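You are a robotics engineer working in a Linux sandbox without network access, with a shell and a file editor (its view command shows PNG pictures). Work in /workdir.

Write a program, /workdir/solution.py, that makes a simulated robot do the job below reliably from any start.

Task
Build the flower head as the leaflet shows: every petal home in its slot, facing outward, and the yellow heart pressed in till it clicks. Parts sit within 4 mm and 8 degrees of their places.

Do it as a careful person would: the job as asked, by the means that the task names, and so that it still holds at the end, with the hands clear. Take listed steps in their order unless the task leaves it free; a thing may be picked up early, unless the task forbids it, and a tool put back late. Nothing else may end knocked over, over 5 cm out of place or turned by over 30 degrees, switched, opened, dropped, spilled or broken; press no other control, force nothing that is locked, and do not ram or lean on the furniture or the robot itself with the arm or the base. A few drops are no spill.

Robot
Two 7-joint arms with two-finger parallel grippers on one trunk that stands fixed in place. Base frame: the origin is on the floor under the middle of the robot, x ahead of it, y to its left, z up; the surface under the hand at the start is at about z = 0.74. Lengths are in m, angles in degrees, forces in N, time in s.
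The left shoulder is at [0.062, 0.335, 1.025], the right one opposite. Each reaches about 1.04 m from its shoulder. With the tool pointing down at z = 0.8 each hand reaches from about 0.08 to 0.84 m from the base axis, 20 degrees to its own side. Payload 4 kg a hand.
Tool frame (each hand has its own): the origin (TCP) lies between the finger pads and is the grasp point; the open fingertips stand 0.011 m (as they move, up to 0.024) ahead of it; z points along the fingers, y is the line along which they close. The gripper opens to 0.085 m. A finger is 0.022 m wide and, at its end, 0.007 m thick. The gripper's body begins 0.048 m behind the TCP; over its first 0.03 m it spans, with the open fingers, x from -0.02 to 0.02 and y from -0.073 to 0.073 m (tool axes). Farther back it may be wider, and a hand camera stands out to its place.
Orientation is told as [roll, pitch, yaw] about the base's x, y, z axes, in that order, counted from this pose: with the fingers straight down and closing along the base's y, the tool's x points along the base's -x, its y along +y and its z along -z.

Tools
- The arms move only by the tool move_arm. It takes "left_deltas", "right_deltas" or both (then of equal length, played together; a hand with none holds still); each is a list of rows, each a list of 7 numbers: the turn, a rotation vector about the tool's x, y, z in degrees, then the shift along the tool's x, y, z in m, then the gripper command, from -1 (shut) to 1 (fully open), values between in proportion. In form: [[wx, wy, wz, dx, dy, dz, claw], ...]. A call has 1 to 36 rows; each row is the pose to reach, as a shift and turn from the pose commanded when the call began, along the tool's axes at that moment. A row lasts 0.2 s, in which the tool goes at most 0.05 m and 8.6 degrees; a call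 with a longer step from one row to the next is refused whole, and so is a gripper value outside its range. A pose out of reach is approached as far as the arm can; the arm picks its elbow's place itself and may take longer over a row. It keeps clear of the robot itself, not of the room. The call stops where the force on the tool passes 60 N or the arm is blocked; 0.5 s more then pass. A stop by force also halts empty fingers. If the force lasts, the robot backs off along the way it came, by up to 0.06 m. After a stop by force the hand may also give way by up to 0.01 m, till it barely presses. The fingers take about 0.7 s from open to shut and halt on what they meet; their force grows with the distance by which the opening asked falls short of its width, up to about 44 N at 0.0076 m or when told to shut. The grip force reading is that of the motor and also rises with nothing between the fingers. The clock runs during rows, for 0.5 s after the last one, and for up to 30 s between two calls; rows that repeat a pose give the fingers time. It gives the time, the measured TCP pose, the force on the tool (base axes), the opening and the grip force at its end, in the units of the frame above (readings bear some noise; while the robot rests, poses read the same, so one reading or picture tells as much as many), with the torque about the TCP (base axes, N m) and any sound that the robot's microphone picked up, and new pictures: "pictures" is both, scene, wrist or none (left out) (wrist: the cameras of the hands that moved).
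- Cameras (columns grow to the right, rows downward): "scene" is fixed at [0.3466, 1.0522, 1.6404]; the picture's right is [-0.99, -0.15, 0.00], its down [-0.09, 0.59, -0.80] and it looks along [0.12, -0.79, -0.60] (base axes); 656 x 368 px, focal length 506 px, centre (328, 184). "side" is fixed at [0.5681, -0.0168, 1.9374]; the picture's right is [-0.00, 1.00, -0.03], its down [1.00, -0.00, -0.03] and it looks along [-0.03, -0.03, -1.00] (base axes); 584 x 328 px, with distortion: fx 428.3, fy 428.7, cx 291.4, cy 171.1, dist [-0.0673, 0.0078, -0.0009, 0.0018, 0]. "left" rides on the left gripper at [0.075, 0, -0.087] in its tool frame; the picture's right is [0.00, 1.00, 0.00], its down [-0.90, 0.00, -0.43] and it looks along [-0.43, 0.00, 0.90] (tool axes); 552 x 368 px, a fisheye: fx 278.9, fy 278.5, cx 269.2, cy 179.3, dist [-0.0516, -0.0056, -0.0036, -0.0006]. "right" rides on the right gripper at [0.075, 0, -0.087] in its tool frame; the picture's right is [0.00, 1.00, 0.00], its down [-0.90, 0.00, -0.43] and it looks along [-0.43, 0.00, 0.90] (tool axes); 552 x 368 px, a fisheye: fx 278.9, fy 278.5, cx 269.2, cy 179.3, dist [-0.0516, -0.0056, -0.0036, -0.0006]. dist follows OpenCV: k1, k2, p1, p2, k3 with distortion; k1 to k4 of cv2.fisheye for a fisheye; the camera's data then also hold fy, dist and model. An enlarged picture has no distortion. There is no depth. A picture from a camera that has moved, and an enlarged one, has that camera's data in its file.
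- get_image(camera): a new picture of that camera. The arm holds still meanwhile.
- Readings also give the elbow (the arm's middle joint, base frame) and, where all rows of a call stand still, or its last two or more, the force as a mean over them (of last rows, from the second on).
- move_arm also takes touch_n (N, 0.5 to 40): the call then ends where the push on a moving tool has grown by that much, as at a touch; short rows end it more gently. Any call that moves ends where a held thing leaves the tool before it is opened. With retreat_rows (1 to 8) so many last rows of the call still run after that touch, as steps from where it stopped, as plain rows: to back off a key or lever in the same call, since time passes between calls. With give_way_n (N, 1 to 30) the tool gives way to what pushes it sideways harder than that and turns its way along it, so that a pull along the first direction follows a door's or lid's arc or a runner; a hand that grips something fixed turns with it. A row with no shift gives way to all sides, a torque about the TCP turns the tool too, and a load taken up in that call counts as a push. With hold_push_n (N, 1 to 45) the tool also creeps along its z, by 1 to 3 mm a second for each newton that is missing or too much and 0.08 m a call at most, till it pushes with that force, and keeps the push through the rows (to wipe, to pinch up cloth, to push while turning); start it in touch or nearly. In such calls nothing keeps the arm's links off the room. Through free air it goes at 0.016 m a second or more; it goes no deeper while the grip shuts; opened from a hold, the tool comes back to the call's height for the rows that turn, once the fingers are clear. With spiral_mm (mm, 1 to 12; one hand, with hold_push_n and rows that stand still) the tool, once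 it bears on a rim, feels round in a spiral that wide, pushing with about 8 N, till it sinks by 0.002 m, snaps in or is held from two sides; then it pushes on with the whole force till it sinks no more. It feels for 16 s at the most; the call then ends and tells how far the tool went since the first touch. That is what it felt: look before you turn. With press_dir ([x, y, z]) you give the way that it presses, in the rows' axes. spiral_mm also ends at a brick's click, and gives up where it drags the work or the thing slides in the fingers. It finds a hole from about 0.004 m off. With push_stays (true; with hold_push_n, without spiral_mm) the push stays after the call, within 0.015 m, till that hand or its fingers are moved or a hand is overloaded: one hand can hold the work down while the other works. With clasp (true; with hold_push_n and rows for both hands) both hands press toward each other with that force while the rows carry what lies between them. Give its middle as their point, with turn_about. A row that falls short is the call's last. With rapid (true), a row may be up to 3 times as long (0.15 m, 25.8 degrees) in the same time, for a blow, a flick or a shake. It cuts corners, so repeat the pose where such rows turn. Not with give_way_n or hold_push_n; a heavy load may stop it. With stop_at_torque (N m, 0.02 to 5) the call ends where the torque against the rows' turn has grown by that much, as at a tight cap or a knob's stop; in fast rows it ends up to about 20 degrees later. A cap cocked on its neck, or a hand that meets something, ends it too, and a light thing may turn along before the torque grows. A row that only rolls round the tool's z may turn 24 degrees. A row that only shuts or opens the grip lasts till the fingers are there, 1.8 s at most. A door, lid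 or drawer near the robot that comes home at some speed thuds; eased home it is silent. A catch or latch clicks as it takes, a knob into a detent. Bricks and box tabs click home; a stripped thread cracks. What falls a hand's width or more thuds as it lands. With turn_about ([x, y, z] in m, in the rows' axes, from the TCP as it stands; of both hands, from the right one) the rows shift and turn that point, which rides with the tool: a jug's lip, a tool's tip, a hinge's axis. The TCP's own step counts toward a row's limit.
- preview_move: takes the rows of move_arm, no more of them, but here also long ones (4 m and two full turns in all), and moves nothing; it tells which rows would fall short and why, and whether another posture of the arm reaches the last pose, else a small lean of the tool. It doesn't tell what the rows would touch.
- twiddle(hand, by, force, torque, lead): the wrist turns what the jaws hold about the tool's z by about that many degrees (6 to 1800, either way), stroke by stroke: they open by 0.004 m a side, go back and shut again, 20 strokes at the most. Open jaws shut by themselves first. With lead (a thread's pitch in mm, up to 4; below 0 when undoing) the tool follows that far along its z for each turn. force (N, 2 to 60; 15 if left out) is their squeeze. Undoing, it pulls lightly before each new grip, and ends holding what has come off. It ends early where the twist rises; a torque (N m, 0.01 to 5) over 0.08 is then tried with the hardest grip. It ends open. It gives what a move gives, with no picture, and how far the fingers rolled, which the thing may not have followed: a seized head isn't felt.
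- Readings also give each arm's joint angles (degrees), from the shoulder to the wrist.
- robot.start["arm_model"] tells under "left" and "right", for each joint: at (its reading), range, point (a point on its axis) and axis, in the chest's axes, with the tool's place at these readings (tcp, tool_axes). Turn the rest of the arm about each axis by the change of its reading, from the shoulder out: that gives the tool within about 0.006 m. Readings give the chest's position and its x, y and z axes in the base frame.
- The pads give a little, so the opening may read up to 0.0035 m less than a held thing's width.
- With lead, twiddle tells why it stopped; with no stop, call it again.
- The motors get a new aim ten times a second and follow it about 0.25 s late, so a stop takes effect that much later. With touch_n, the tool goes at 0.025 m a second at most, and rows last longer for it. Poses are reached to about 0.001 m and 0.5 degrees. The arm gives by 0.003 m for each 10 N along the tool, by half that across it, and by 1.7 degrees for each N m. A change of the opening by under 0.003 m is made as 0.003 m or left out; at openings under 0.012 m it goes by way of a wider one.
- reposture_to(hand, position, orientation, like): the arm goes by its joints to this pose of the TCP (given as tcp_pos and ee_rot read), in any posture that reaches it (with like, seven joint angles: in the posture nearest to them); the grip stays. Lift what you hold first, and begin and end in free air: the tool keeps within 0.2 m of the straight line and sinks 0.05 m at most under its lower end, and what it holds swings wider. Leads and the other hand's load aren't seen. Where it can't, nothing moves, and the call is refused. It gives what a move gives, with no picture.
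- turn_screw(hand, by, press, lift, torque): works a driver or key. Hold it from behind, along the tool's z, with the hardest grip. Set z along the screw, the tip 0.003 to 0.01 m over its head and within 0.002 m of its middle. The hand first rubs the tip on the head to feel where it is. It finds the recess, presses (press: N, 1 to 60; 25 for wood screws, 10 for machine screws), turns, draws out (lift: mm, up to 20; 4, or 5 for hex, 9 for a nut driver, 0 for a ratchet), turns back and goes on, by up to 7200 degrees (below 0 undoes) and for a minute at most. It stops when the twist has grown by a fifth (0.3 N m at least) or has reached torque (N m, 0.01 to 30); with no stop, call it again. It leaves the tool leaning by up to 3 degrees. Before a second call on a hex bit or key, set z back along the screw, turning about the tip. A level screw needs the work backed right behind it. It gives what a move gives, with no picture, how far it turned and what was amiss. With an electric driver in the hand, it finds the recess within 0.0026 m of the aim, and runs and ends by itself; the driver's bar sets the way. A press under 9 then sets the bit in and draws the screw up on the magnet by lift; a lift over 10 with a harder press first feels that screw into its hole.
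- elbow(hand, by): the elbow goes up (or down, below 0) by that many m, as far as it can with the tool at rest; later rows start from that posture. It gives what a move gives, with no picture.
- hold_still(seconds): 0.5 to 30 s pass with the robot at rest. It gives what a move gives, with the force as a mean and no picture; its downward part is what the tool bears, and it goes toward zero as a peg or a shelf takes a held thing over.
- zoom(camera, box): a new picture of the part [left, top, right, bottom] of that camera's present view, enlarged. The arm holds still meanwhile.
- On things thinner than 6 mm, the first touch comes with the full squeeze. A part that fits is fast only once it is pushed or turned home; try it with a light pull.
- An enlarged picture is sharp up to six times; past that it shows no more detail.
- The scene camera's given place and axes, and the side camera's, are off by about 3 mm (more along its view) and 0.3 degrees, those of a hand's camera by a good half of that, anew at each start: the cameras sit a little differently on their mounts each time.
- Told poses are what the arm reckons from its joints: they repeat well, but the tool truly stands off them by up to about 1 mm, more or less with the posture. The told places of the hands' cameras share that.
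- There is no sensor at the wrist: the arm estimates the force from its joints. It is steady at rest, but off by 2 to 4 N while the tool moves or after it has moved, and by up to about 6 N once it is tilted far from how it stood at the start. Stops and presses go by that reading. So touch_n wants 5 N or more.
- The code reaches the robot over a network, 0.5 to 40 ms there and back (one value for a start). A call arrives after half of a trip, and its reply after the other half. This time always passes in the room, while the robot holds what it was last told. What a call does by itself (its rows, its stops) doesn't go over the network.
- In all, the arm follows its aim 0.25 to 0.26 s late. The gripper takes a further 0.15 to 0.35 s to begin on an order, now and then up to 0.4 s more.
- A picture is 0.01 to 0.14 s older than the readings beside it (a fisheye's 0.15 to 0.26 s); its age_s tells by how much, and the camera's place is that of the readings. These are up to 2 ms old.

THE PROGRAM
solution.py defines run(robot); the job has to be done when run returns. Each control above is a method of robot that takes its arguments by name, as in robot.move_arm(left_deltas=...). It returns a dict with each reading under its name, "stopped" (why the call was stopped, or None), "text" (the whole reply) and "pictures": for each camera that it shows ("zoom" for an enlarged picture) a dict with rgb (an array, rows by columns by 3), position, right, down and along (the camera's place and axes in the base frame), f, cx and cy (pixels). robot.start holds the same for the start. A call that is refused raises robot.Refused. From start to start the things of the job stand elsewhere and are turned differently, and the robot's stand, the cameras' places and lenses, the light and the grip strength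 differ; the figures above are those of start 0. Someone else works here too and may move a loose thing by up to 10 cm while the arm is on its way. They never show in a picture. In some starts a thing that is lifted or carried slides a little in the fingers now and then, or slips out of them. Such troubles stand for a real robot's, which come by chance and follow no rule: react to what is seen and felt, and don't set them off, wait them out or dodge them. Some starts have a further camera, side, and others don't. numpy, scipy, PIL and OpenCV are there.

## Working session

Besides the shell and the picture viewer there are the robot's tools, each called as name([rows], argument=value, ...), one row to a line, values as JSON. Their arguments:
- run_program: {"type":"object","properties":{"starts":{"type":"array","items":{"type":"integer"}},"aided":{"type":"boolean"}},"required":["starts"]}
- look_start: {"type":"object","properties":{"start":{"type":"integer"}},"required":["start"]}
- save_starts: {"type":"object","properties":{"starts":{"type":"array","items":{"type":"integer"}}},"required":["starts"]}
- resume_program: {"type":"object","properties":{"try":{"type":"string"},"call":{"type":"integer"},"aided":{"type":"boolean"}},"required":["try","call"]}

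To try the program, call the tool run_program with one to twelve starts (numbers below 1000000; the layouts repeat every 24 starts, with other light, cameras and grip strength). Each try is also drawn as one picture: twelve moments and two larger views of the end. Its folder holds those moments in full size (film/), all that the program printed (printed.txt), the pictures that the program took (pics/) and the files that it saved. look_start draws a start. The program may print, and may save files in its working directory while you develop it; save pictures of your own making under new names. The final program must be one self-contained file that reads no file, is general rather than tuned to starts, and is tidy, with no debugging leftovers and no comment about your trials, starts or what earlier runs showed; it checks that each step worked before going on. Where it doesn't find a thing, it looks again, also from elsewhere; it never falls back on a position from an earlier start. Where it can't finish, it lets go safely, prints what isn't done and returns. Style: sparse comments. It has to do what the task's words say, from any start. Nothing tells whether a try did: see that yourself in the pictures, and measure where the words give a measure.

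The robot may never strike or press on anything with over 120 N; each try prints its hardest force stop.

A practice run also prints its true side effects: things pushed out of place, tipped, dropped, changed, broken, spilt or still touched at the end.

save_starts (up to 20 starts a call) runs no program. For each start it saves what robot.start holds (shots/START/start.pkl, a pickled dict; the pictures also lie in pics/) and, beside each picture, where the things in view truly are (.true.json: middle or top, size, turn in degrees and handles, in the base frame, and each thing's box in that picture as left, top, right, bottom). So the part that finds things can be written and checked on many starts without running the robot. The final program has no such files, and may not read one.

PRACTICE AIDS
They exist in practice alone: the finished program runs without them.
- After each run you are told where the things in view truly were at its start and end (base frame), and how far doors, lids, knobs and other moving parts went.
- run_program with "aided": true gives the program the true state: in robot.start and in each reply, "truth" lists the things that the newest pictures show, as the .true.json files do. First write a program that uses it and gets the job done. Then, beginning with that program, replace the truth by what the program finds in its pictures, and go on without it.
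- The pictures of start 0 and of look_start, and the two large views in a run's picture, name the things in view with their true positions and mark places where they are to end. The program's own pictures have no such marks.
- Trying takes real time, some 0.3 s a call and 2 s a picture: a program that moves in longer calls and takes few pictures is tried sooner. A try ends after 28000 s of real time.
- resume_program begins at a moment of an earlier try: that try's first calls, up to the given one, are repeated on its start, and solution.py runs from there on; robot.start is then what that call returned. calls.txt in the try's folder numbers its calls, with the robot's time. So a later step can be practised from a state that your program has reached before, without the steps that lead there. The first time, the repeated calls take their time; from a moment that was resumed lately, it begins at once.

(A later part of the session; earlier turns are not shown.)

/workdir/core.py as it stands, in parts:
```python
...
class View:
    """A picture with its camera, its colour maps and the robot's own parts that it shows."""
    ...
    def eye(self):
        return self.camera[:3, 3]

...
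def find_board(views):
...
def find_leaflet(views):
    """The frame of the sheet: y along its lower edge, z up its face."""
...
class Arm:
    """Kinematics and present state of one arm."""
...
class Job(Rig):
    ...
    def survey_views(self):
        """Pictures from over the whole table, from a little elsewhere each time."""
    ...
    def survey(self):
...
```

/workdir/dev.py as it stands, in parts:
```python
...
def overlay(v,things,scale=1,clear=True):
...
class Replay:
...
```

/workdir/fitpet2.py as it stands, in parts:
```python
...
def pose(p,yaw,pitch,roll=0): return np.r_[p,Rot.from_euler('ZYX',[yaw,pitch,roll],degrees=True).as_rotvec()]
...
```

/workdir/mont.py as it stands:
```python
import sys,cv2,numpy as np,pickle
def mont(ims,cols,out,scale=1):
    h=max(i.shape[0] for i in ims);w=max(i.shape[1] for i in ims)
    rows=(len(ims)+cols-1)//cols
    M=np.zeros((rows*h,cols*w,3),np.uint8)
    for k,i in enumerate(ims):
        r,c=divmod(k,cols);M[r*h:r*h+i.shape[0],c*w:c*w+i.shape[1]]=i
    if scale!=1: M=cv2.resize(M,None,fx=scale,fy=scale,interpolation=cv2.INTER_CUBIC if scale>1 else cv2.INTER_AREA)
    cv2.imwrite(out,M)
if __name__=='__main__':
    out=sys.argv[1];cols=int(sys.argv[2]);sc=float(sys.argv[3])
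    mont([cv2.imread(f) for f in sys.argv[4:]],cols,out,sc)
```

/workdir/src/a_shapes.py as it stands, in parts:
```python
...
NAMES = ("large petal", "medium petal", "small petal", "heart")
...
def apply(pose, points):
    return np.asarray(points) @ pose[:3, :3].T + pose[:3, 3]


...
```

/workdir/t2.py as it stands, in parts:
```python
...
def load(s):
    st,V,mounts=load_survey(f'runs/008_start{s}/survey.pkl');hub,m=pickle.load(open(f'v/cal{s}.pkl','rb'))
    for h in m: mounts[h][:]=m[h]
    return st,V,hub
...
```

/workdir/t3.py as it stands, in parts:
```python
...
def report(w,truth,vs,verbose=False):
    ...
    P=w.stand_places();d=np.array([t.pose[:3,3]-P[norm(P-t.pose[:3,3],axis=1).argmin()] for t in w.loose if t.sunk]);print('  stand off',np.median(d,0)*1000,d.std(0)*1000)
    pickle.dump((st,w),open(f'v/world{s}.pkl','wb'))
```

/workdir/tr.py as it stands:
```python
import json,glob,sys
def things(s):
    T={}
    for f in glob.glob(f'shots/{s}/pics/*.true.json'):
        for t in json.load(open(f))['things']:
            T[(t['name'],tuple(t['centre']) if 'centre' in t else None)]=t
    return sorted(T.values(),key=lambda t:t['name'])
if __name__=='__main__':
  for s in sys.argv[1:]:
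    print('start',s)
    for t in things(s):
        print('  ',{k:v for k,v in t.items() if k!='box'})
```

run_program(starts=[0,1,2,3,4,5,6,7,8,9,10,11], aided=true)

```text
start 0: the program ran to its end; ended at 135 s after 60 calls; force stops 0; side effects: none; picture: runs/009_start0/film.png
truly, at the start (base frame, m): flower hub middle [0.575, -0.05, 0.792], turned -90.0 degrees; large flower petal middle [0.441, 0.33, 0.774], turned -90.0 degrees; large flower petal middle [0.554, 0.33, 0.774], turned -90.0 degrees; large flower petal middle [0.723, 0.351, 0.749], turned -87.0 degrees; large flower petal middle [0.441, 0.236, 0.774], turned -90.0 degrees; large flower petal middle [0.554, 0.236, 0.774], turned -90.0 degrees; large flower petal middle [0.667, 0.236, 0.774], turned -90.0 degrees; large flower petal middle [0.668, 0.142, 0.774], turned -90.0 degrees; medium flower petal middle [0.58, -0.261, 0.783], turned -90.0 degrees; medium flower petal middle [0.58, -0.35, 0.783], turned -90.0 degrees; medium flower petal middle [0.58, -0.439, 0.783], turned -90.0 degrees; medium flower petal middle [0.68, -0.261, 0.783], turned -90.0 degrees; medium flower petal middle [0.68, -0.35, 0.783], turned -90.0 degrees; medium flower petal middle [0.68, -0.439, 0.783], turned -90.0 degrees; small flower petal middle [0.404, -0.045, 0.749], turned -163.0 degrees; small flower petal middle [0.493, -0.343, 0.79], turned -90.0 degrees
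truly, at the end (base frame, m): flower hub middle [0.575, -0.05, 0.792], turned -90.0 degrees; large flower petal middle [0.441, 0.33, 0.774], turned -90.0 degrees; large flower petal middle [0.554, 0.33, 0.774], turned -90.0 degrees; large flower petal middle [0.723, 0.351, 0.749], turned -87.0 degrees; large flower petal middle [0.441, 0.236, 0.774], turned -90.0 degrees; large flower petal middle [0.554, 0.236, 0.774], turned -90.0 degrees; large flower petal middle [0.667, 0.236, 0.774], turned -90.0 degrees; large flower petal middle [0.668, 0.142, 0.774], turned -90.0 degrees; medium flower petal middle [0.58, -0.261, 0.783], turned -90.0 degrees; medium flower petal middle [0.58, -0.35, 0.783], turned -90.0 degrees; medium flower petal middle [0.58, -0.439, 0.783], turned -90.0 degrees; medium flower petal middle [0.68, -0.261, 0.783], turned -90.0 degrees; medium flower petal middle [0.68, -0.35, 0.783], turned -90.0 degrees; medium flower petal middle [0.68, -0.439, 0.783], turned -90.0 degrees; small flower petal middle [0.404, -0.045, 0.749], turned -163.0 degrees; small flower petal middle [0.493, -0.343, 0.79], turned -90.0 degrees
cpu 27 calls 60

start 1: the program ran to its end; ended at 141 s after 61 calls; force stops 0; side effects: none; picture: runs/009_start1/film.png
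truly, at the start (base frame, m): flower hub middle [0.468, 0.085, 0.792], turned -167.0 degrees; large flower petal middle [0.338, 0.51, 0.745], turned 5.0 degrees; large flower petal middle [0.46, 0.431, 0.774], turned -90.0 degrees; large flower petal middle [0.573, 0.431, 0.774], turned -90.0 degrees; large flower petal middle [0.347, 0.337, 0.774], turned -90.0 degrees; large flower petal middle [0.46, 0.337, 0.774], turned -90.0 degrees; large flower petal middle [0.573, 0.337, 0.774], turned -90.0 degrees; large flower petal middle [0.573, 0.243, 0.774], turned -90.0 degrees; medium flower petal middle [0.485, -0.16, 0.783], turned -90.0 degrees; medium flower petal middle [0.485, -0.249, 0.783], turned -90.0 degrees; medium flower petal middle [0.485, -0.338, 0.783], turned -90.0 degrees; medium flower petal middle [0.585, -0.16, 0.783], turned -90.0 degrees; medium flower petal middle [0.788, -0.277, 0.742], turned -32.0 degrees; medium flower petal middle [0.585, -0.338, 0.783], turned -90.0 degrees; small flower petal middle [0.275, -0.394, 0.747], turned -101.0 degrees; small flower petal middle [0.267, -0.122, 0.747], turned -119.0 degrees
truly, at the end (base frame, m): flower hub middle [0.468, 0.085, 0.792], turned -167.0 degrees; large flower petal middle [0.338, 0.51, 0.745], turned 5.0 degrees; large flower petal middle [0.46, 0.431, 0.774], turned -90.0 degrees; large flower petal middle [0.573, 0.431, 0.774], turned -90.0 degrees; large flower petal middle [0.347, 0.337, 0.774], turned -90.0 degrees; large flower petal middle [0.46, 0.337, 0.774], turned -90.0 degrees; large flower petal middle [0.573, 0.337, 0.774], turned -90.0 degrees; large flower petal middle [0.573, 0.243, 0.774], turned -90.0 degrees; medium flower petal middle [0.485, -0.16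, 0.783], turned -90.0 degrees; medium flower petal middle [0.485, -0.249, 0.783], turned -90.0 degrees; medium flower petal middle [0.485, -0.338, 0.783], turned -90.0 degrees; medium flower petal middle [0.585, -0.16, 0.783], turned -90.0 degrees; medium flower petal middle [0.788, -0.277, 0.742], turned -32.0 degrees; medium flower petal middle [0.585, -0.338, 0.783], turned -90.0 degrees; small flower petal middle [0.275, -0.394, 0.747], turned -101.0 degrees; small flower petal middle [0.267, -0.122, 0.747], turned -119.0 degrees
cpu 19 calls 61

start 2: the program ran to its end; ended at 140 s after 60 calls; force stops 0; side effects: none; picture: runs/009_start2/film.png
truly, at the start (base frame, m): flower hub middle [0.402, 0.077, 0.792], turned 55.0 degrees; large flower petal middle [0.347, 0.381, 0.774], turned -90.0 degrees; large flower petal middle [0.46, 0.381, 0.774], turned -90.0 degrees; large flower petal middle [0.573, 0.381, 0.774], turned -90.0 degrees; large flower petal middle [0.347, 0.287, 0.774], turned -90.0 degrees; large flower petal middle [0.46, 0.287, 0.774], turned -90.0 degrees; large flower petal middle [0.744, 0.291, 0.744], turned -8.0 degrees; large flower petal middle [0.573, 0.193, 0.774], turned -90.0 degrees; medium flower petal middle [0.485, -0.21, 0.783], turned -90.0 degrees; medium flower petal middle [0.311, -0.098, 0.747], turned -22.0 degrees; medium flower petal middle [0.485, -0.388, 0.783], turned -90.0 degrees; medium flower petal middle [0.585, -0.21, 0.783], turned -90.0 degrees; medium flower petal middle [0.585, -0.299, 0.783], turned -90.0 degrees; medium flower petal middle [0.585, -0.388, 0.783], turned -90.0 degrees; small flower petal middle [0.419, -0.134, 0.751], turned -163.0 degrees; small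 flower petal middle [0.278, -0.241, 0.747], turned 131.0 degrees
truly, at the end (base frame, m): flower hub middle [0.402, 0.077, 0.792], turned 55.0 degrees; large flower petal middle [0.347, 0.381, 0.774], turned -90.0 degrees; large flower petal middle [0.46, 0.381, 0.774], turned -90.0 degrees; large flower petal middle [0.573, 0.381, 0.774], turned -90.0 degrees; large flower petal middle [0.347, 0.287, 0.774], turned -90.0 degrees; large flower petal middle [0.46, 0.287, 0.774], turned -90.0 degrees; large flower petal middle [0.744, 0.291, 0.744], turned -8.0 degrees; large flower petal middle [0.573, 0.193, 0.774], turned -90.0 degrees; medium flower petal middle [0.485, -0.21, 0.783], turned -90.0 degrees; medium flower petal middle [0.311, -0.098, 0.747], turned -22.0 degrees; medium flower petal middle [0.485, -0.388, 0.783], turned -90.0 degrees; medium flower petal middle [0.585, -0.21, 0.783], turned -90.0 degrees; medium flower petal middle [0.585, -0.299, 0.783], turned -90.0 degrees; medium flower petal middle [0.585, -0.388, 0.783], turned -90.0 degrees; small flower petal middle [0.419, -0.134, 0.751], turned -163.0 degrees; small flower petal middle [0.278, -0.241, 0.747], turned 131.0 degrees
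cpu 19 calls 60

start 3: the program ran to its end; ended at 136 s after 60 calls; force stops 0; side effects: none; picture: runs/009_start3/film.png
truly, at the start (base frame, m): flower hub middle [0.594, 0.0, 0.792], turned 134.0 degrees; large flower petal middle [0.502, 0.409, 0.744], turned 171.0 degrees; large flower petal middle [0.66, 0.331, 0.774], turned -90.0 degrees; large flower petal middle [0.769, 0.379, 0.754], turned -149.0 degrees; large flower petal middle [0.547, 0.237, 0.774], turned -90.0 degrees; large flower petal middle [0.66, 0.237, 0.774], turned -90.0 degrees; large flower petal middle [0.773, 0.237, 0.774], turned -90.0 degrees; large flower petal middle [0.773, 0.143, 0.774], turned -90.0 degrees; medium flower petal middle [0.685, -0.26, 0.783], turned -90.0 degrees; medium flower petal middle [0.685, -0.349, 0.783], turned -90.0 degrees; medium flower petal middle [0.584, -0.548, 0.742], turned -96.0 degrees; medium flower petal middle [0.785, -0.26, 0.783], turned -90.0 degrees; medium flower petal middle [0.785, -0.349, 0.783], turned -90.0 degrees; medium flower petal middle [0.785, -0.438, 0.783], turned -90.0 degrees; small flower petal middle [0.598, -0.262, 0.79], turned -90.0 degrees; small flower petal middle [0.723, -0.495, 0.747], turned -32.0 degrees
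truly, at the end (base frame, m): flower hub middle [0.594, 0.0, 0.792], turned 134.0 degrees; large flower petal middle [0.502, 0.409, 0.744], turned 171.0 degrees; large flower petal middle [0.66, 0.331, 0.774], turned -90.0 degrees; large flower petal middle [0.769, 0.379, 0.754], turned -149.0 degrees; large flower petal middle [0.547, 0.237, 0.774], turned -90.0 degrees; large flower petal middle [0.66, 0.237, 0.774], turned -90.0 degrees; large flower petal middle [0.773, 0.237, 0.774], turned -90.0 degrees; large flower petal middle [0.773, 0.143, 0.774], turned -90.0 degrees; medium flower petal middle [0.685, -0.26, 0.783], turned -90.0 degrees; medium flower petal middle [0.685, -0.349, 0.783], turned -90.0 degrees; medium flower petal middle [0.584, -0.548, 0.742], turned -96.0 degrees; medium flower petal middle [0.785, -0.26, 0.783], turned -90.0 degrees; medium flower petal middle [0.785, -0.349, 0.783], turned -90.0 degrees; medium flower petal middle [0.785, -0.438, 0.783], turned -90.0 degrees; small flower petal middle [0.598, -0.262, 0.79], turned -90.0 degrees; small flower petal middle [0.723, -0.495, 0.747], turned -32.0 degrees
cpu 32 calls 60

start 4: the program ran to its end; ended at 141 s after 60 calls; force stops 0; side effects: none; picture: runs/009_start4/film.png
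truly, at the start (base frame, m): flower hub middle [0.466, -0.062, 0.792], turned -131.0 degrees; large flower petal middle [0.481, 0.363, 0.758], turned -103.0 degrees; large flower petal middle [0.61, 0.331, 0.774], turned -90.0 degrees; large flower petal middle [0.723, 0.331, 0.774], turned -90.0 degrees; large flower petal middle [0.497, 0.237, 0.774], turned -90.0 degrees; large flower petal middle [0.61, 0.237, 0.774], turned -90.0 degrees; large flower petal middle [0.872, 0.264, 0.744], turned 57.0 degrees; large flower petal middle [0.723, 0.143, 0.774], turned -90.0 degrees; medium flower petal middle [0.635, -0.26, 0.783], turned -90.0 degrees; medium flower petal middle [0.635, -0.349, 0.783], turned -90.0 degrees; medium flower petal middle [0.635, -0.438, 0.783], turned -90.0 degrees; medium flower petal middle [0.735, -0.26, 0.783], turned -90.0 degrees; medium flower petal middle [0.735, -0.349, 0.783], turned -90.0 degrees; medium flower petal middle [0.735, -0.438, 0.783], turned -90.0 degrees; small flower petal middle [0.567, -0.279, 0.751], turned -26.0 degrees; small flower petal middle [0.634, -0.14, 0.751], turned 64.0 degrees
truly, at the end (base frame, m): flower hub middle [0.466, -0.062, 0.792], turned -131.0 degrees; large flower petal middle [0.481, 0.363, 0.758], turned -103.0 degrees; large flower petal middle [0.61, 0.331, 0.774], turned -90.0 degrees; large flower petal middle [0.723, 0.331, 0.774], turned -90.0 degrees; large flower petal middle [0.497, 0.237, 0.774], turned -90.0 degrees; large flower petal middle [0.61, 0.237, 0.774], turned -90.0 degrees; large flower petal middle [0.872, 0.264, 0.744], turned 57.0 degrees; large flower petal middle [0.723, 0.143, 0.774], turned -90.0 degrees; medium flower petal middle [0.635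, -0.26, 0.783], turned -90.0 degrees; medium flower petal middle [0.635, -0.349, 0.783], turned -90.0 degrees; medium flower petal middle [0.635, -0.438, 0.783], turned -90.0 degrees; medium flower petal middle [0.735, -0.26, 0.783], turned -90.0 degrees; medium flower petal middle [0.735, -0.349, 0.783], turned -90.0 degrees; medium flower petal middle [0.735, -0.438, 0.783], turned -90.0 degrees; small flower petal middle [0.567, -0.279, 0.751], turned -26.0 degrees; small flower petal middle [0.634, -0.14, 0.751], turned 64.0 degrees
cpu 29 calls 60

start 5: the program ran to its end; ended at 139 s after 60 calls; force stops 0; side effects: none; picture: runs/009_start5/film.png
truly, at the start (base frame, m): flower hub middle [0.482, 0.039, 0.792], turned -17.0 degrees; large flower petal middle [0.389, 0.379, 0.774], turned -91.0 degrees; large flower petal middle [0.502, 0.377, 0.774], turned -91.0 degrees; large flower petal middle [0.69, 0.406, 0.744], turned -61.0 degrees; large flower petal middle [0.387, 0.285, 0.774], turned -91.0 degrees; large flower petal middle [0.5, 0.283, 0.774], turned -91.0 degrees; large flower petal middle [0.613, 0.282, 0.774], turned -91.0 degrees; large flower petal middle [0.612, 0.188, 0.774], turned -91.0 degrees; medium flower petal middle [0.517, -0.214, 0.783], turned -91.0 degrees; medium flower petal middle [0.516, -0.303, 0.783], turned -91.0 degrees; medium flower petal middle [0.515, -0.392, 0.783], turned -91.0 degrees; medium flower petal middle [0.617, -0.216, 0.783], turned -91.0 degrees; medium flower petal middle [0.616, -0.305, 0.783], turned -91.0 degrees; medium flower petal middle [0.615, -0.394, 0.783], turned -91.0 degrees; small flower petal middle [0.347, -0.093, 0.749], turned -177.0 degrees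; small flower petal middle [0.409, -0.485, 0.747], turned -95.0 degrees
truly, at the end (base frame, m): flower hub middle [0.482, 0.039, 0.792], turned -17.0 degrees; large flower petal middle [0.389, 0.379, 0.774], turned -91.0 degrees; large flower petal middle [0.502, 0.377, 0.774], turned -91.0 degrees; large flower petal middle [0.69, 0.406, 0.744], turned -61.0 degrees; large flower petal middle [0.387, 0.285, 0.774], turned -91.0 degrees; large flower petal middle [0.5, 0.283, 0.774], turned -91.0 degrees; large flower petal middle [0.613, 0.282, 0.774], turned -91.0 degrees; large flower petal middle [0.612, 0.188, 0.774], turned -91.0 degrees; medium flower petal middle [0.517, -0.214, 0.783], turned -91.0 degrees; medium flower petal middle [0.516, -0.303, 0.783], turned -91.0 degrees; medium flower petal middle [0.515, -0.392, 0.783], turned -91.0 degrees; medium flower petal middle [0.617, -0.216, 0.783], turned -91.0 degrees; medium flower petal middle [0.616, -0.305, 0.783], turned -91.0 degrees; medium flower petal middle [0.615, -0.394, 0.783], turned -91.0 degrees; small flower petal middle [0.347, -0.093, 0.749], turned -177.0 degrees; small flower petal middle [0.409, -0.485, 0.747], turned -95.0 degrees
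cpu 17 calls 60

start 6: the program ran to its end; ended at 139 s after 62 calls; force stops 0; side effects: none; picture: runs/009_start6/film.png
truly, at the start (base frame, m): flower hub middle [0.483, 0.104, 0.792], turned -134.0 degrees; large flower petal middle [0.397, 0.481, 0.774], turned -90.0 degrees; large flower petal middle [0.51, 0.481, 0.774], turned -90.0 degrees; large flower petal middle [0.623, 0.481, 0.774], turned -90.0 degrees; large flower petal middle [0.397, 0.387, 0.774], turned -90.0 degrees; large flower petal middle [0.51, 0.387, 0.774], turned -90.0 degrees; large flower petal middle [0.623, 0.387, 0.774], turned -90.0 degrees; large flower petal middle [0.785, 0.373, 0.744], turned -3.0 degrees; medium flower petal middle [0.535, -0.11, 0.783], turned -90.0 degrees; medium flower petal middle [0.535, -0.199, 0.783], turned -90.0 degrees; medium flower petal middle [0.535, -0.288, 0.783], turned -90.0 degrees; medium flower petal middle [0.753, -0.255, 0.742], turned -97.0 degrees; medium flower petal middle [0.635, -0.199, 0.783], turned -90.0 degrees; medium flower petal middle [0.635, -0.288, 0.783], turned -90.0 degrees; small flower petal middle [0.448, -0.112, 0.79], turned -90.0 degrees; small flower petal middle [0.33, -0.319, 0.747], turned -101.0 degrees
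truly, at the end (base frame, m): flower hub middle [0.483, 0.104, 0.792], turned -134.0 degrees; large flower petal middle [0.397, 0.481, 0.774], turned -90.0 degrees; large flower petal middle [0.51, 0.481, 0.774], turned -90.0 degrees; large flower petal middle [0.623, 0.481, 0.774], turned -90.0 degrees; large flower petal middle [0.397, 0.387, 0.774], turned -90.0 degrees; large flower petal middle [0.51, 0.387, 0.774], turned -90.0 degrees; large flower petal middle [0.623, 0.387, 0.774], turned -90.0 degrees; large flower petal middle [0.785, 0.373, 0.744], turned -3.0 degrees; medium flower petal middle [0.535, -0.11, 0.783], turned -90.0 degrees; medium flower petal middle [0.535, -0.199, 0.783], turned -90.0 degrees; medium flower petal middle [0.535, -0.288, 0.783], turned -90.0 degrees; medium flower petal middle [0.753, -0.255, 0.742], turned -97.0 degrees; medium flower petal middle [0.635, -0.199, 0.783], turned -90.0 degrees; medium flower petal middle [0.635, -0.288, 0.783], turned -90.0 degrees; small flower petal middle [0.448, -0.112, 0.79], turned -90.0 degrees; small flower petal middle [0.33, -0.319, 0.747], turned -101.0 degrees
cpu 12 calls 61

start 7: the program ran to its end; ended at 135 s after 60 calls; force stops 0; side effects: none; picture: runs/009_start7/film.png
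truly, at the start (base frame, m): flower hub middle [0.584, 0.031, 0.792], turned 29.0 degrees; large flower petal middle [0.419, 0.408, 0.75], turned -97.0 degrees; large flower petal middle [0.56, 0.381, 0.774], turned -90.0 degrees; large flower petal middle [0.673, 0.381, 0.774], turned -90.0 degrees; large flower petal middle [0.447, 0.287, 0.774], turned -90.0 degrees; large flower petal middle [0.56, 0.287, 0.774], turned -90.0 degrees; large flower petal middle [0.673, 0.287, 0.774], turned -90.0 degrees; large flower petal middle [0.673, 0.193, 0.774], turned -90.0 degrees; medium flower petal middle [0.585, -0.21, 0.783], turned -90.0 degrees; medium flower petal middle [0.585, -0.299, 0.783], turned -90.0 degrees; medium flower petal middle [0.585, -0.388, 0.783], turned -90.0 degrees; medium flower petal middle [0.685, -0.21, 0.783], turned -90.0 degrees; medium flower petal middle [0.685, -0.299, 0.783], turned -90.0 degrees; medium flower petal middle [0.685, -0.388, 0.783], turned -90.0 degrees; small flower petal middle [0.397, -0.185, 0.749], turned -80.0 degrees; small flower petal middle [0.532, -0.171, 0.759], turned -4.0 degrees
truly, at the end (base frame, m): flower hub middle [0.584, 0.031, 0.792], turned 29.0 degrees; large flower petal middle [0.419, 0.408, 0.75], turned -97.0 degrees; large flower petal middle [0.56, 0.381, 0.774], turned -90.0 degrees; large flower petal middle [0.673, 0.381, 0.774], turned -90.0 degrees; large flower petal middle [0.447, 0.287, 0.774], turned -90.0 degrees; large flower petal middle [0.56, 0.287, 0.774], turned -90.0 degrees; large flower petal middle [0.673, 0.287, 0.774], turned -90.0 degrees; large flower petal middle [0.673, 0.193, 0.774], turned -90.0 degrees; medium flower petal middle [0.585, -0.21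, 0.783], turned -90.0 degrees; medium flower petal middle [0.585, -0.299, 0.783], turned -90.0 degrees; medium flower petal middle [0.585, -0.388, 0.783], turned -90.0 degrees; medium flower petal middle [0.685, -0.21, 0.783], turned -90.0 degrees; medium flower petal middle [0.685, -0.299, 0.783], turned -90.0 degrees; medium flower petal middle [0.685, -0.388, 0.783], turned -90.0 degrees; small flower petal middle [0.397, -0.185, 0.749], turned -80.0 degrees; small flower petal middle [0.532, -0.171, 0.759], turned -4.0 degrees
cpu 27 calls 60

start 8: the program ran to its end; ended at 137 s after 60 calls; force stops 0; side effects: none; picture: runs/009_start8/film.png
truly, at the start (base frame, m): flower hub middle [0.522, -0.005, 0.792], turned -15.0 degrees; large flower petal middle [0.497, 0.436, 0.774], turned -90.0 degrees; large flower petal middle [0.61, 0.436, 0.774], turned -90.0 degrees; large flower petal middle [0.723, 0.435, 0.774], turned -90.0 degrees; large flower petal middle [0.496, 0.342, 0.774], turned -90.0 degrees; large flower petal middle [0.609, 0.342, 0.774], turned -90.0 degrees; large flower petal middle [0.722, 0.341, 0.774], turned -90.0 degrees; large flower petal middle [0.721, 0.247, 0.774], turned -90.0 degrees; medium flower petal middle [0.631, -0.156, 0.783], turned -90.0 degrees; medium flower petal middle [0.63, -0.245, 0.783], turned -90.0 degrees; medium flower petal middle [0.63, -0.334, 0.783], turned -90.0 degrees; medium flower petal middle [0.731, -0.157, 0.783], turned -90.0 degrees; medium flower petal middle [0.73, -0.246, 0.783], turned -90.0 degrees; medium flower petal middle [0.778, -0.359, 0.743], turned 63.0 degrees; small flower petal middle [0.544, -0.157, 0.79], turned -90.0 degrees; small flower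 petal middle [0.543, -0.237, 0.79], turned -90.0 degrees
truly, at the end (base frame, m): flower hub middle [0.522, -0.005, 0.792], turned -15.0 degrees; large flower petal middle [0.497, 0.436, 0.774], turned -90.0 degrees; large flower petal middle [0.61, 0.436, 0.774], turned -90.0 degrees; large flower petal middle [0.723, 0.435, 0.774], turned -90.0 degrees; large flower petal middle [0.496, 0.342, 0.774], turned -90.0 degrees; large flower petal middle [0.609, 0.342, 0.774], turned -90.0 degrees; large flower petal middle [0.722, 0.341, 0.774], turned -90.0 degrees; large flower petal middle [0.721, 0.247, 0.774], turned -90.0 degrees; medium flower petal middle [0.631, -0.156, 0.783], turned -90.0 degrees; medium flower petal middle [0.63, -0.245, 0.783], turned -90.0 degrees; medium flower petal middle [0.63, -0.334, 0.783], turned -90.0 degrees; medium flower petal middle [0.731, -0.157, 0.783], turned -90.0 degrees; medium flower petal middle [0.73, -0.246, 0.783], turned -90.0 degrees; medium flower petal middle [0.778, -0.359, 0.743], turned 63.0 degrees; small flower petal middle [0.544, -0.157, 0.79], turned -90.0 degrees; small flower petal middle [0.543, -0.237, 0.79], turned -90.0 degrees
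cpu 30 calls 60

start 9: the program ran to its end; ended at 140 s after 60 calls; force stops 0; side effects: none; picture: runs/009_start9/film.png
truly, at the start (base frame, m): flower hub middle [0.455, 0.149, 0.792], turned -99.0 degrees; large flower petal middle [0.347, 0.481, 0.774], turned -90.0 degrees; large flower petal middle [0.46, 0.481, 0.774], turned -90.0 degrees; large flower petal middle [0.573, 0.481, 0.774], turned -90.0 degrees; large flower petal middle [0.347, 0.387, 0.774], turned -90.0 degrees; large flower petal middle [0.46, 0.387, 0.774], turned -90.0 degrees; large flower petal middle [0.769, 0.386, 0.744], turned -60.0 degrees; large flower petal middle [0.573, 0.293, 0.774], turned -90.0 degrees; medium flower petal middle [0.485, -0.111, 0.783], turned -90.0 degrees; medium flower petal middle [0.485, -0.2, 0.783], turned -90.0 degrees; medium flower petal middle [0.485, -0.289, 0.783], turned -90.0 degrees; medium flower petal middle [0.585, -0.111, 0.783], turned -90.0 degrees; medium flower petal middle [0.585, -0.2, 0.783], turned -90.0 degrees; medium flower petal middle [0.655, -0.293, 0.742], turned 87.0 degrees; small flower petal middle [0.281, 0.171, 0.747], turned 123.0 degrees; small flower petal middle [0.319, -0.358, 0.747], turned -99.0 degrees
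truly, at the end (base frame, m): flower hub middle [0.455, 0.149, 0.792], turned -99.0 degrees; large flower petal middle [0.347, 0.481, 0.774], turned -90.0 degrees; large flower petal middle [0.46, 0.481, 0.774], turned -90.0 degrees; large flower petal middle [0.573, 0.481, 0.774], turned -90.0 degrees; large flower petal middle [0.347, 0.387, 0.774], turned -90.0 degrees; large flower petal middle [0.46, 0.387, 0.774], turned -90.0 degrees; large flower petal middle [0.769, 0.386, 0.744], turned -60.0 degrees; large flower petal middle [0.573, 0.293, 0.774], turned -90.0 degrees; medium flower petal middle [0.485, -0.111, 0.783], turned -90.0 degrees; medium flower petal middle [0.485, -0.2, 0.783], turned -90.0 degrees; medium flower petal middle [0.485, -0.289, 0.783], turned -90.0 degrees; medium flower petal middle [0.585, -0.111, 0.783], turned -90.0 degrees; medium flower petal middle [0.585, -0.2, 0.783], turned -90.0 degrees; medium flower petal middle [0.655, -0.293, 0.742], turned 87.0 degrees; small flower petal middle [0.281, 0.171, 0.747], turned 123.0 degrees; small flower petal middle [0.319, -0.358, 0.747], turned -99.0 degrees
cpu 16 calls 60

start 10: the program ran to its end; ended at 136 s after 60 calls; force stops 0; side effects: none; picture: runs/009_start10/film.png
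truly, at the start (base frame, m): flower hub middle [0.63, 0.05, 0.792], turned -90.0 degrees; large flower petal middle [0.497, 0.431, 0.774], turned -90.0 degrees; large flower petal middle [0.61, 0.431, 0.774], turned -90.0 degrees; large flower petal middle [0.723, 0.431, 0.774], turned -90.0 degrees; large flower petal middle [0.497, 0.337, 0.774], turned -90.0 degrees; large flower petal middle [0.61, 0.337, 0.774], turned -90.0 degrees; large flower petal middle [0.723, 0.337, 0.774], turned -90.0 degrees; large flower petal middle [0.723, 0.243, 0.774], turned -90.0 degrees; medium flower petal middle [0.635, -0.161, 0.783], turned -90.0 degrees; medium flower petal middle [0.635, -0.25, 0.783], turned -90.0 degrees; medium flower petal middle [0.635, -0.339, 0.783], turned -90.0 degrees; medium flower petal middle [0.735, -0.161, 0.783], turned -90.0 degrees; medium flower petal middle [0.735, -0.25, 0.783], turned -90.0 degrees; medium flower petal middle [0.735, -0.339, 0.783], turned -90.0 degrees; small flower petal middle [0.631, 0.206, 0.751], turned 45.0 degrees; small flower petal middle [0.409, -0.248, 0.764], turned -99.0 degrees
truly, at the end (base frame, m): flower hub middle [0.63, 0.05, 0.792], turned -90.0 degrees; large flower petal middle [0.497, 0.431, 0.774], turned -90.0 degrees; large flower petal middle [0.61, 0.431, 0.774], turned -90.0 degrees; large flower petal middle [0.723, 0.431, 0.774], turned -90.0 degrees; large flower petal middle [0.497, 0.337, 0.774], turned -90.0 degrees; large flower petal middle [0.61, 0.337, 0.774], turned -90.0 degrees; large flower petal middle [0.723, 0.337, 0.774], turned -90.0 degrees; large flower petal middle [0.723, 0.243, 0.774], turned -90.0 degrees; medium flower petal middle [0.635, -0.161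, 0.783], turned -90.0 degrees; medium flower petal middle [0.635, -0.25, 0.783], turned -90.0 degrees; medium flower petal middle [0.635, -0.339, 0.783], turned -90.0 degrees; medium flower petal middle [0.735, -0.161, 0.783], turned -90.0 degrees; medium flower petal middle [0.735, -0.25, 0.783], turned -90.0 degrees; medium flower petal middle [0.735, -0.339, 0.783], turned -90.0 degrees; small flower petal middle [0.631, 0.206, 0.751], turned 45.0 degrees; small flower petal middle [0.409, -0.248, 0.764], turned -99.0 degrees
cpu 29 calls 60

start 11: the program ran to its end; ended at 142 s after 60 calls; force stops 0; side effects: none; picture: runs/009_start11/film.png
truly, at the start (base frame, m): flower hub middle [0.418, 0.061, 0.792], turned -82.0 degrees; large flower petal middle [0.387, 0.448, 0.748], turned -19.0 degrees; large flower petal middle [0.51, 0.381, 0.774], turned -90.0 degrees; large flower petal middle [0.623, 0.381, 0.774], turned -90.0 degrees; large flower petal middle [0.397, 0.287, 0.774], turned -90.0 degrees; large flower petal middle [0.51, 0.287, 0.774], turned -90.0 degrees; large flower petal middle [0.623, 0.287, 0.774], turned -90.0 degrees; large flower petal middle [0.623, 0.193, 0.774], turned -90.0 degrees; medium flower petal middle [0.535, -0.21, 0.783], turned -90.0 degrees; medium flower petal middle [0.535, -0.299, 0.783], turned -90.0 degrees; medium flower petal middle [0.535, -0.388, 0.783], turned -90.0 degrees; medium flower petal middle [0.635, -0.21, 0.783], turned -90.0 degrees; medium flower petal middle [0.635, -0.299, 0.783], turned -90.0 degrees; medium flower petal middle [0.635, -0.388, 0.783], turned -90.0 degrees; small flower petal middle [0.371, -0.07, 0.751], turned 75.0 degrees; small flower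 petal middle [0.481, -0.242, 0.755], turned -48.0 degrees
truly, at the end (base frame, m): flower hub middle [0.418, 0.061, 0.792], turned -82.0 degrees; large flower petal middle [0.387, 0.448, 0.748], turned -19.0 degrees; large flower petal middle [0.51, 0.381, 0.774], turned -90.0 degrees; large flower petal middle [0.623, 0.381, 0.774], turned -90.0 degrees; large flower petal middle [0.397, 0.287, 0.774], turned -90.0 degrees; large flower petal middle [0.51, 0.287, 0.774], turned -90.0 degrees; large flower petal middle [0.623, 0.287, 0.774], turned -90.0 degrees; large flower petal middle [0.623, 0.193, 0.774], turned -90.0 degrees; medium flower petal middle [0.535, -0.21, 0.783], turned -90.0 degrees; medium flower petal middle [0.535, -0.299, 0.783], turned -90.0 degrees; medium flower petal middle [0.535, -0.388, 0.783], turned -90.0 degrees; medium flower petal middle [0.635, -0.21, 0.783], turned -90.0 degrees; medium flower petal middle [0.635, -0.299, 0.783], turned -90.0 degrees; medium flower petal middle [0.635, -0.388, 0.783], turned -90.0 degrees; small flower petal middle [0.371, -0.07, 0.751], turned 75.0 degrees; small flower petal middle [0.481, -0.242, 0.755], turned -48.0 degrees
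cpu 19 calls 60
```

```bash
cd /workdir; ls runs
```

```text
002_start0
003_start0
004_start0
005_start0
006_start0
007_start0
008_start0
008_start1
008_start2
009_start0
009_start1
009_start10
009_start11
009_start2
009_start3
009_start4
009_start5
009_start6
009_start7
009_start8
009_start9
```

```bash
cd /workdir && cat > t7.py <<'E'
from dev import *
from t3 import report
for s in map(int,sys.argv[1:]):
    R=Replay(f'009_start{s}');J=Job(R);t0=time.time();J.survey();w=J.world
    c=[t for t in R.start['truth'] if 'hub' in t['name']]
    print(s,'hub',w.hub.pose[:3,3],round(np.degrees(np.arctan2(*w.hub.pose[1::-1,0]))),c[0]['centre'],c[0]['yaw']+90,'leaf',w.leaflet is not None and w.leaflet[:2,3],round(time.time()-t0),'refused',sum(isinstance(l[2],str) for l in R.log))
    truth={tuple(t['centre']):t for l in R.log if isinstance(l[2],dict) for t in l[2].get('truth',[])}
    report(w,list(truth.values()),J.views)
    pickle.dump((R.start,w),open(f'v/world{s}.pkl','wb'))
E
python3 t7.py 0 1 2 3 4 5 > v/o1.txt 2>&1 & python3 t7.py 6 7 8 9 10 11 > v/o2.txt 2>&1; wait; cat v/o1.txt v/o2.txt
```

```text
0 hub [ 0.573 -0.05   0.749] -180 [0.575, -0.05, 0.792] 0.0 leaf [0.782 0.01 ] 22 refused 0
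   heart 0 8 0.68 pale 0.0 [0.569 0.113 0.768] [-54.  79. -30.] 
  counts [7, 6, 5, 1] clutter 846
1 hub [0.468 0.085 0.749] 103 [0.468, 0.085, 0.792] -77.0 leaf [0.676 0.036] 15 refused 0
   large 0 5 0.93 pale 0.17 [0.338 0.511 0.741] [  5.  31. -11.] ('large', array([-0.1,  1. , -3.6]), 5.0, 33)
  counts [7, 6, 5, 1] clutter 1338
2 hub [0.403 0.077 0.749] -35 [0.402, 0.077, 0.792] 145.0 leaf [ 0.68  -0.072] 15 refused 0
   heart 1 6 0.64 pale 0.0 [0.361 0.204 0.784] [12. -2. -7.] 
  counts [7, 6, 5, 1] clutter 1106
3 hub [ 0.594 -0.001  0.749] 44 [0.594, 0.0, 0.792] 224.0 leaf False 26 refused 0
  counts [7, 6, 5, 1] clutter 1967
4 hub [ 0.468 -0.061  0.748] 139 [0.466, -0.062, 0.792] -41.0 leaf False 25 refused 0
   heart 0 10 0.65 pale 0.0 [0.574 0.069 0.767] [153.  79. -27.] 
  counts [7, 6, 4, 1] clutter 3000
5 hub [0.482 0.039 0.748] -107 [0.482, 0.039, 0.792] 73.0 leaf [0.716 0.   ] 15 refused 0
  counts [7, 6, 5, 1] clutter 940
6 hub [0.483 0.103 0.75 ] 136 [0.483, 0.104, 0.792] -44.0 leaf [0.724 0.046] 10 refused 1
  counts [7, 6, 5, 1] clutter 879
7 hub [0.583 0.031 0.749] -61 [0.584, 0.031, 0.792] 119.0 leaf [0.762 0.014] 21 refused 0
  counts [7, 6, 4, 1] clutter 822
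8 hub [ 0.523 -0.005  0.749] -105 [0.522, -0.005, 0.792] 75.0 leaf False 26 refused 0
  counts [7, 6, 3, 1] clutter 3595
9 hub [0.454 0.149 0.748] 171 [0.455, 0.149, 0.792] -9.0 leaf [0.668 0.102] 14 refused 0
  counts [7, 6, 5, 1] clutter 903
10 hub [0.629 0.051 0.749] -180 [0.63, 0.05, 0.792] 0.0 leaf False 26 refused 0
  counts [7, 6, 4, 1] clutter 3230
11 hub [0.418 0.062 0.749] -172 [0.418, 0.061, 0.792] 8.0 leaf [0.724 0.038] 16 refused 0
  counts [7, 6, 5, 1] clutter 1036
```

```bash
cd /workdir && cat > t8.py <<'E'
from dev import *
s=int(sys.argv[1]);R=Replay(f'009_start{s}');J=Job(R);vs=J.survey_views();st,w=pickle.load(open(f'v/world{s}.pkl','rb'))
mont([overlay(v,w.things) for v in vs],3,'v/a.png')
E
python3 t8.py 8; python3 - <<'E'
from dev import *
R=Replay('009_start6')
for l in R.log:
    if isinstance(l[2],str): print(l)
E
```

```text
('reposture_to', {'hand': 'right', 'position': [0.25, -0.56, 1.08], 'orientation': [0.0, -1.2722218725854067e-14, 140.0], 'like': [45.74483545405977, -17.966780163646206, 74.57028685428816, 101.77889732868033, 17.415165076565728, 83.46327815573807, -13.970154819943644]}, 'it found no way there; nothing moved')
```

View /workdir/v/a.png

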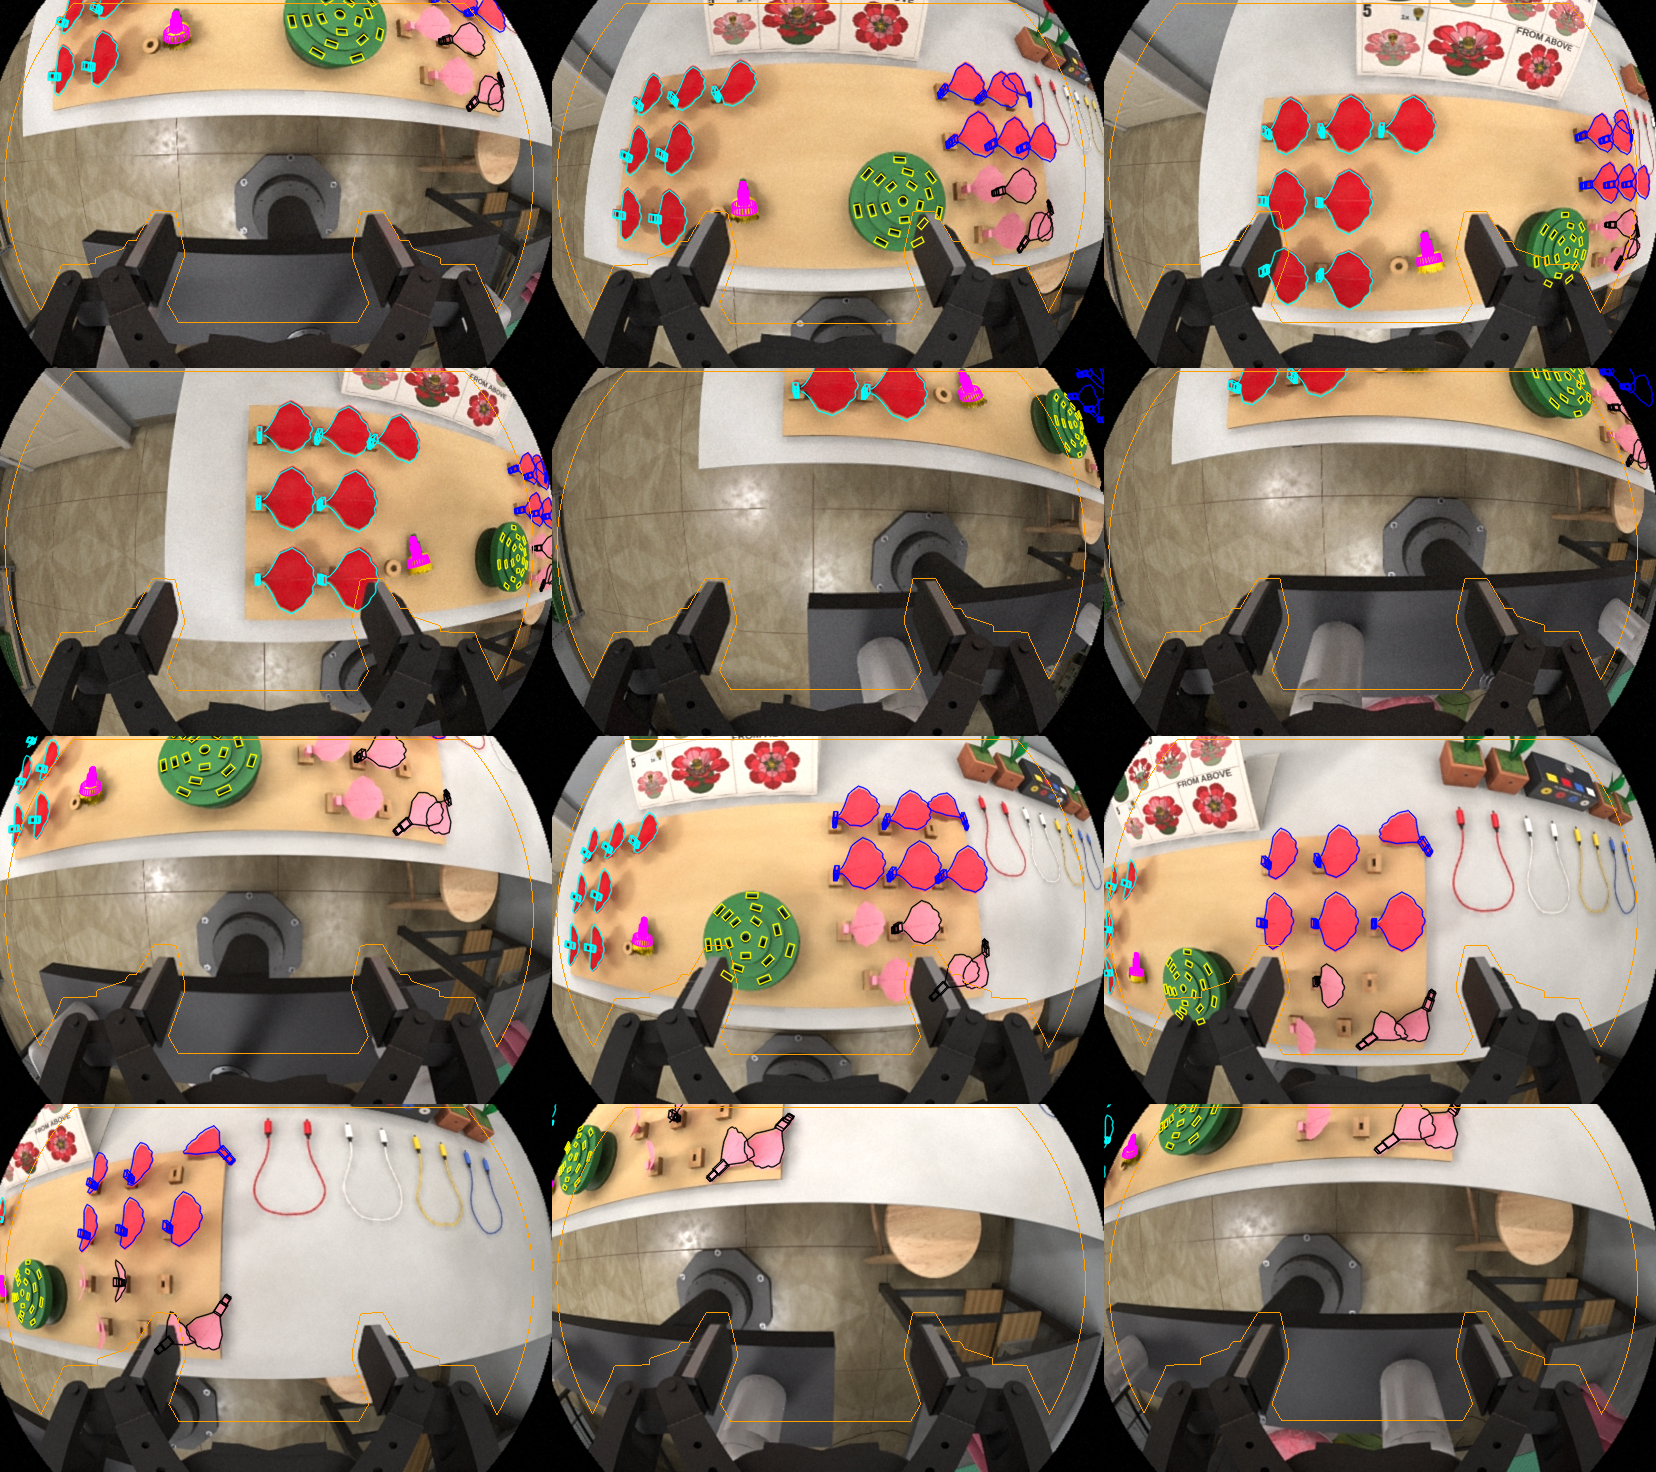

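```bash
cd /workdir && python3 - <<'E'
from dev import *
from tr import things
for s in range(12):
    st,w=pickle.load(open(f'v/world{s}.pkl','rb'))
    arms=[Arm(h,st) for h in('left','right')]
    vs=[View(st['pictures'][a.name],np.eye(4),[(b.tool,0.085) for b in arms]) for a in arms]
    b=find_board(vs);l=find_leaflet(vs)
    rel=apply(inv(w.board),np.array([t.middle for t in w.loose]))
    print(s,w.board[:2,3],b is not None and b[:2,3]-w.board[:2,3],l is not None and (l[:2,3]-w.board[:2,3],round(np.degrees(np.arctan2(*l[1::-1,0])))),w.leaflet is not None and w.leaflet[:2,3]-w.board[:2,3],rel.min(0)[:2],rel.max(0)[:2],apply(inv(w.board),w.hub.middle)[:2])
    print('    ',[(NAMES[t.kind][0],*Rotation.from_matrix(t.pose[:3,:3]).as_euler('ZYX',degrees=True).round().astype(int).tolist()) for t in w.loose if t.sunk and t.kind>=1][-5:])
E
```

```text
0 [ 0.553 -0.049] [ 0.001 -0.002] False [0.229 0.059] [-0.18  -0.494] [0.171 0.388] [ 0.021 -0.001]
     [('m', -90, 3, 0), ('m', -90, 2, 0), ('m', -90, 3, -1), ('m', -90, 2, 0), ('s', -89, 3, 0)]
1 [0.459 0.052] [ 0.003 -0.007] (array([ 0.213, -0.018]), 2) [ 0.217 -0.016] [-0.201 -0.463] [0.343 0.464] [0.009 0.033]
     [('m', -90, 2, 0), ('m', -90, 2, 0), ('m', -90, 2, 0), ('m', -90, 2, 0), ('m', -90, 2, 0)]
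2 [0.46  0.001] [ 0.001 -0.003] False [ 0.22  -0.073] [-0.21  -0.412] [0.3   0.373] [-0.058  0.075]
     [('m', -90, 2, 0), ('m', -90, 3, 0), ('m', -90, 2, 0), ('m', -90, 2, 0), ('m', -90, 2, 0)]
3 [ 0.659 -0.049] [-0.001 -0.003] False False [-0.188 -0.517] [0.126 0.46 ] [-0.065  0.048]
     [('m', -90, 2, 0), ('m', -90, 2, 0), ('m', -90, 2, 0), ('m', -90, 2, 0), ('s', -90, 3, 0)]
4 [ 0.611 -0.048] [0.    0.004] False False [-0.181 -0.394] [0.271 0.403] [-0.143 -0.013]
     [('m', -90, 2, 0), ('m', -90, 2, 0), ('m', -90, 3, 0), ('m', -90, 2, 0), ('m', -90, 2, 0)]
5 [ 0.495 -0.002] [ 0.004 -0.   ] False [0.221 0.002] [-0.166 -0.502] [0.196 0.4  ] [-0.014  0.041]
     [('m', -91, 2, 0), ('m', -91, 2, 0), ('m', -91, 2, 0), ('m', -91, 2, 0), ('s', -91, 3, 0)]
6 [0.509 0.1  ] [0.001 0.001] False [ 0.215 -0.054] [-0.19  -0.439] [0.291 0.373] [-0.026  0.003]
     [('m', -90, 2, 0), ('m', -90, 2, 0), ('m', -90, 2, 0), ('s', -90, 3, 0), ('s', -90, 3, 0)]
7 [0.558 0.003] [ 0.003 -0.001] False [0.204 0.011] [-0.175 -0.461] [0.126 0.395] [0.025 0.028]
     [('m', -90, 2, 0), ('m', -90, 2, 0), ('m', -90, 3, 0), ('m', -90, 2, -1), ('m', -90, 2, 0)]
8 [0.607 0.056] [-0.001 -0.003] False False [-0.136 -0.42 ] [0.186 0.373] [-0.084 -0.062]
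     [('m', -90, 3, 0), ('m', -90, 3, 0), ('m', -90, 2, 0), ('m', -90, 2, 0), ('s', -89, 4, 0)]
9 [0.459 0.101] [0.002 0.003] False [0.209 0.001] [-0.208 -0.477] [0.318 0.373] [-0.005  0.048]
     [('m', -90, 2, 0), ('m', -90, 2, 0), ('m', -90, 2, 0), ('m', -90, 2, 0), ('m', -90, 2, 0)]
10 [0.609 0.052] [-0.    -0.002] False False [-0.202 -0.394] [0.126 0.373] [ 0.02  -0.001]
     [('m', -90, 2, 0), ('m', -90, 2, 0), ('m', -90, 3, 0), ('m', -90, 2, 0), ('m', -90, 2, 0)]
11 [0.51  0.002] [-0.    -0.006] False [0.214 0.036] [-0.144 -0.435] [0.126 0.451] [-0.091  0.06 ]
     [('m', -90, 3, 0), ('m', -90, 3, 0), ('m', -90, 2, 0), ('m', -90, 2, 0), ('m', -90, 2, 0)]
```

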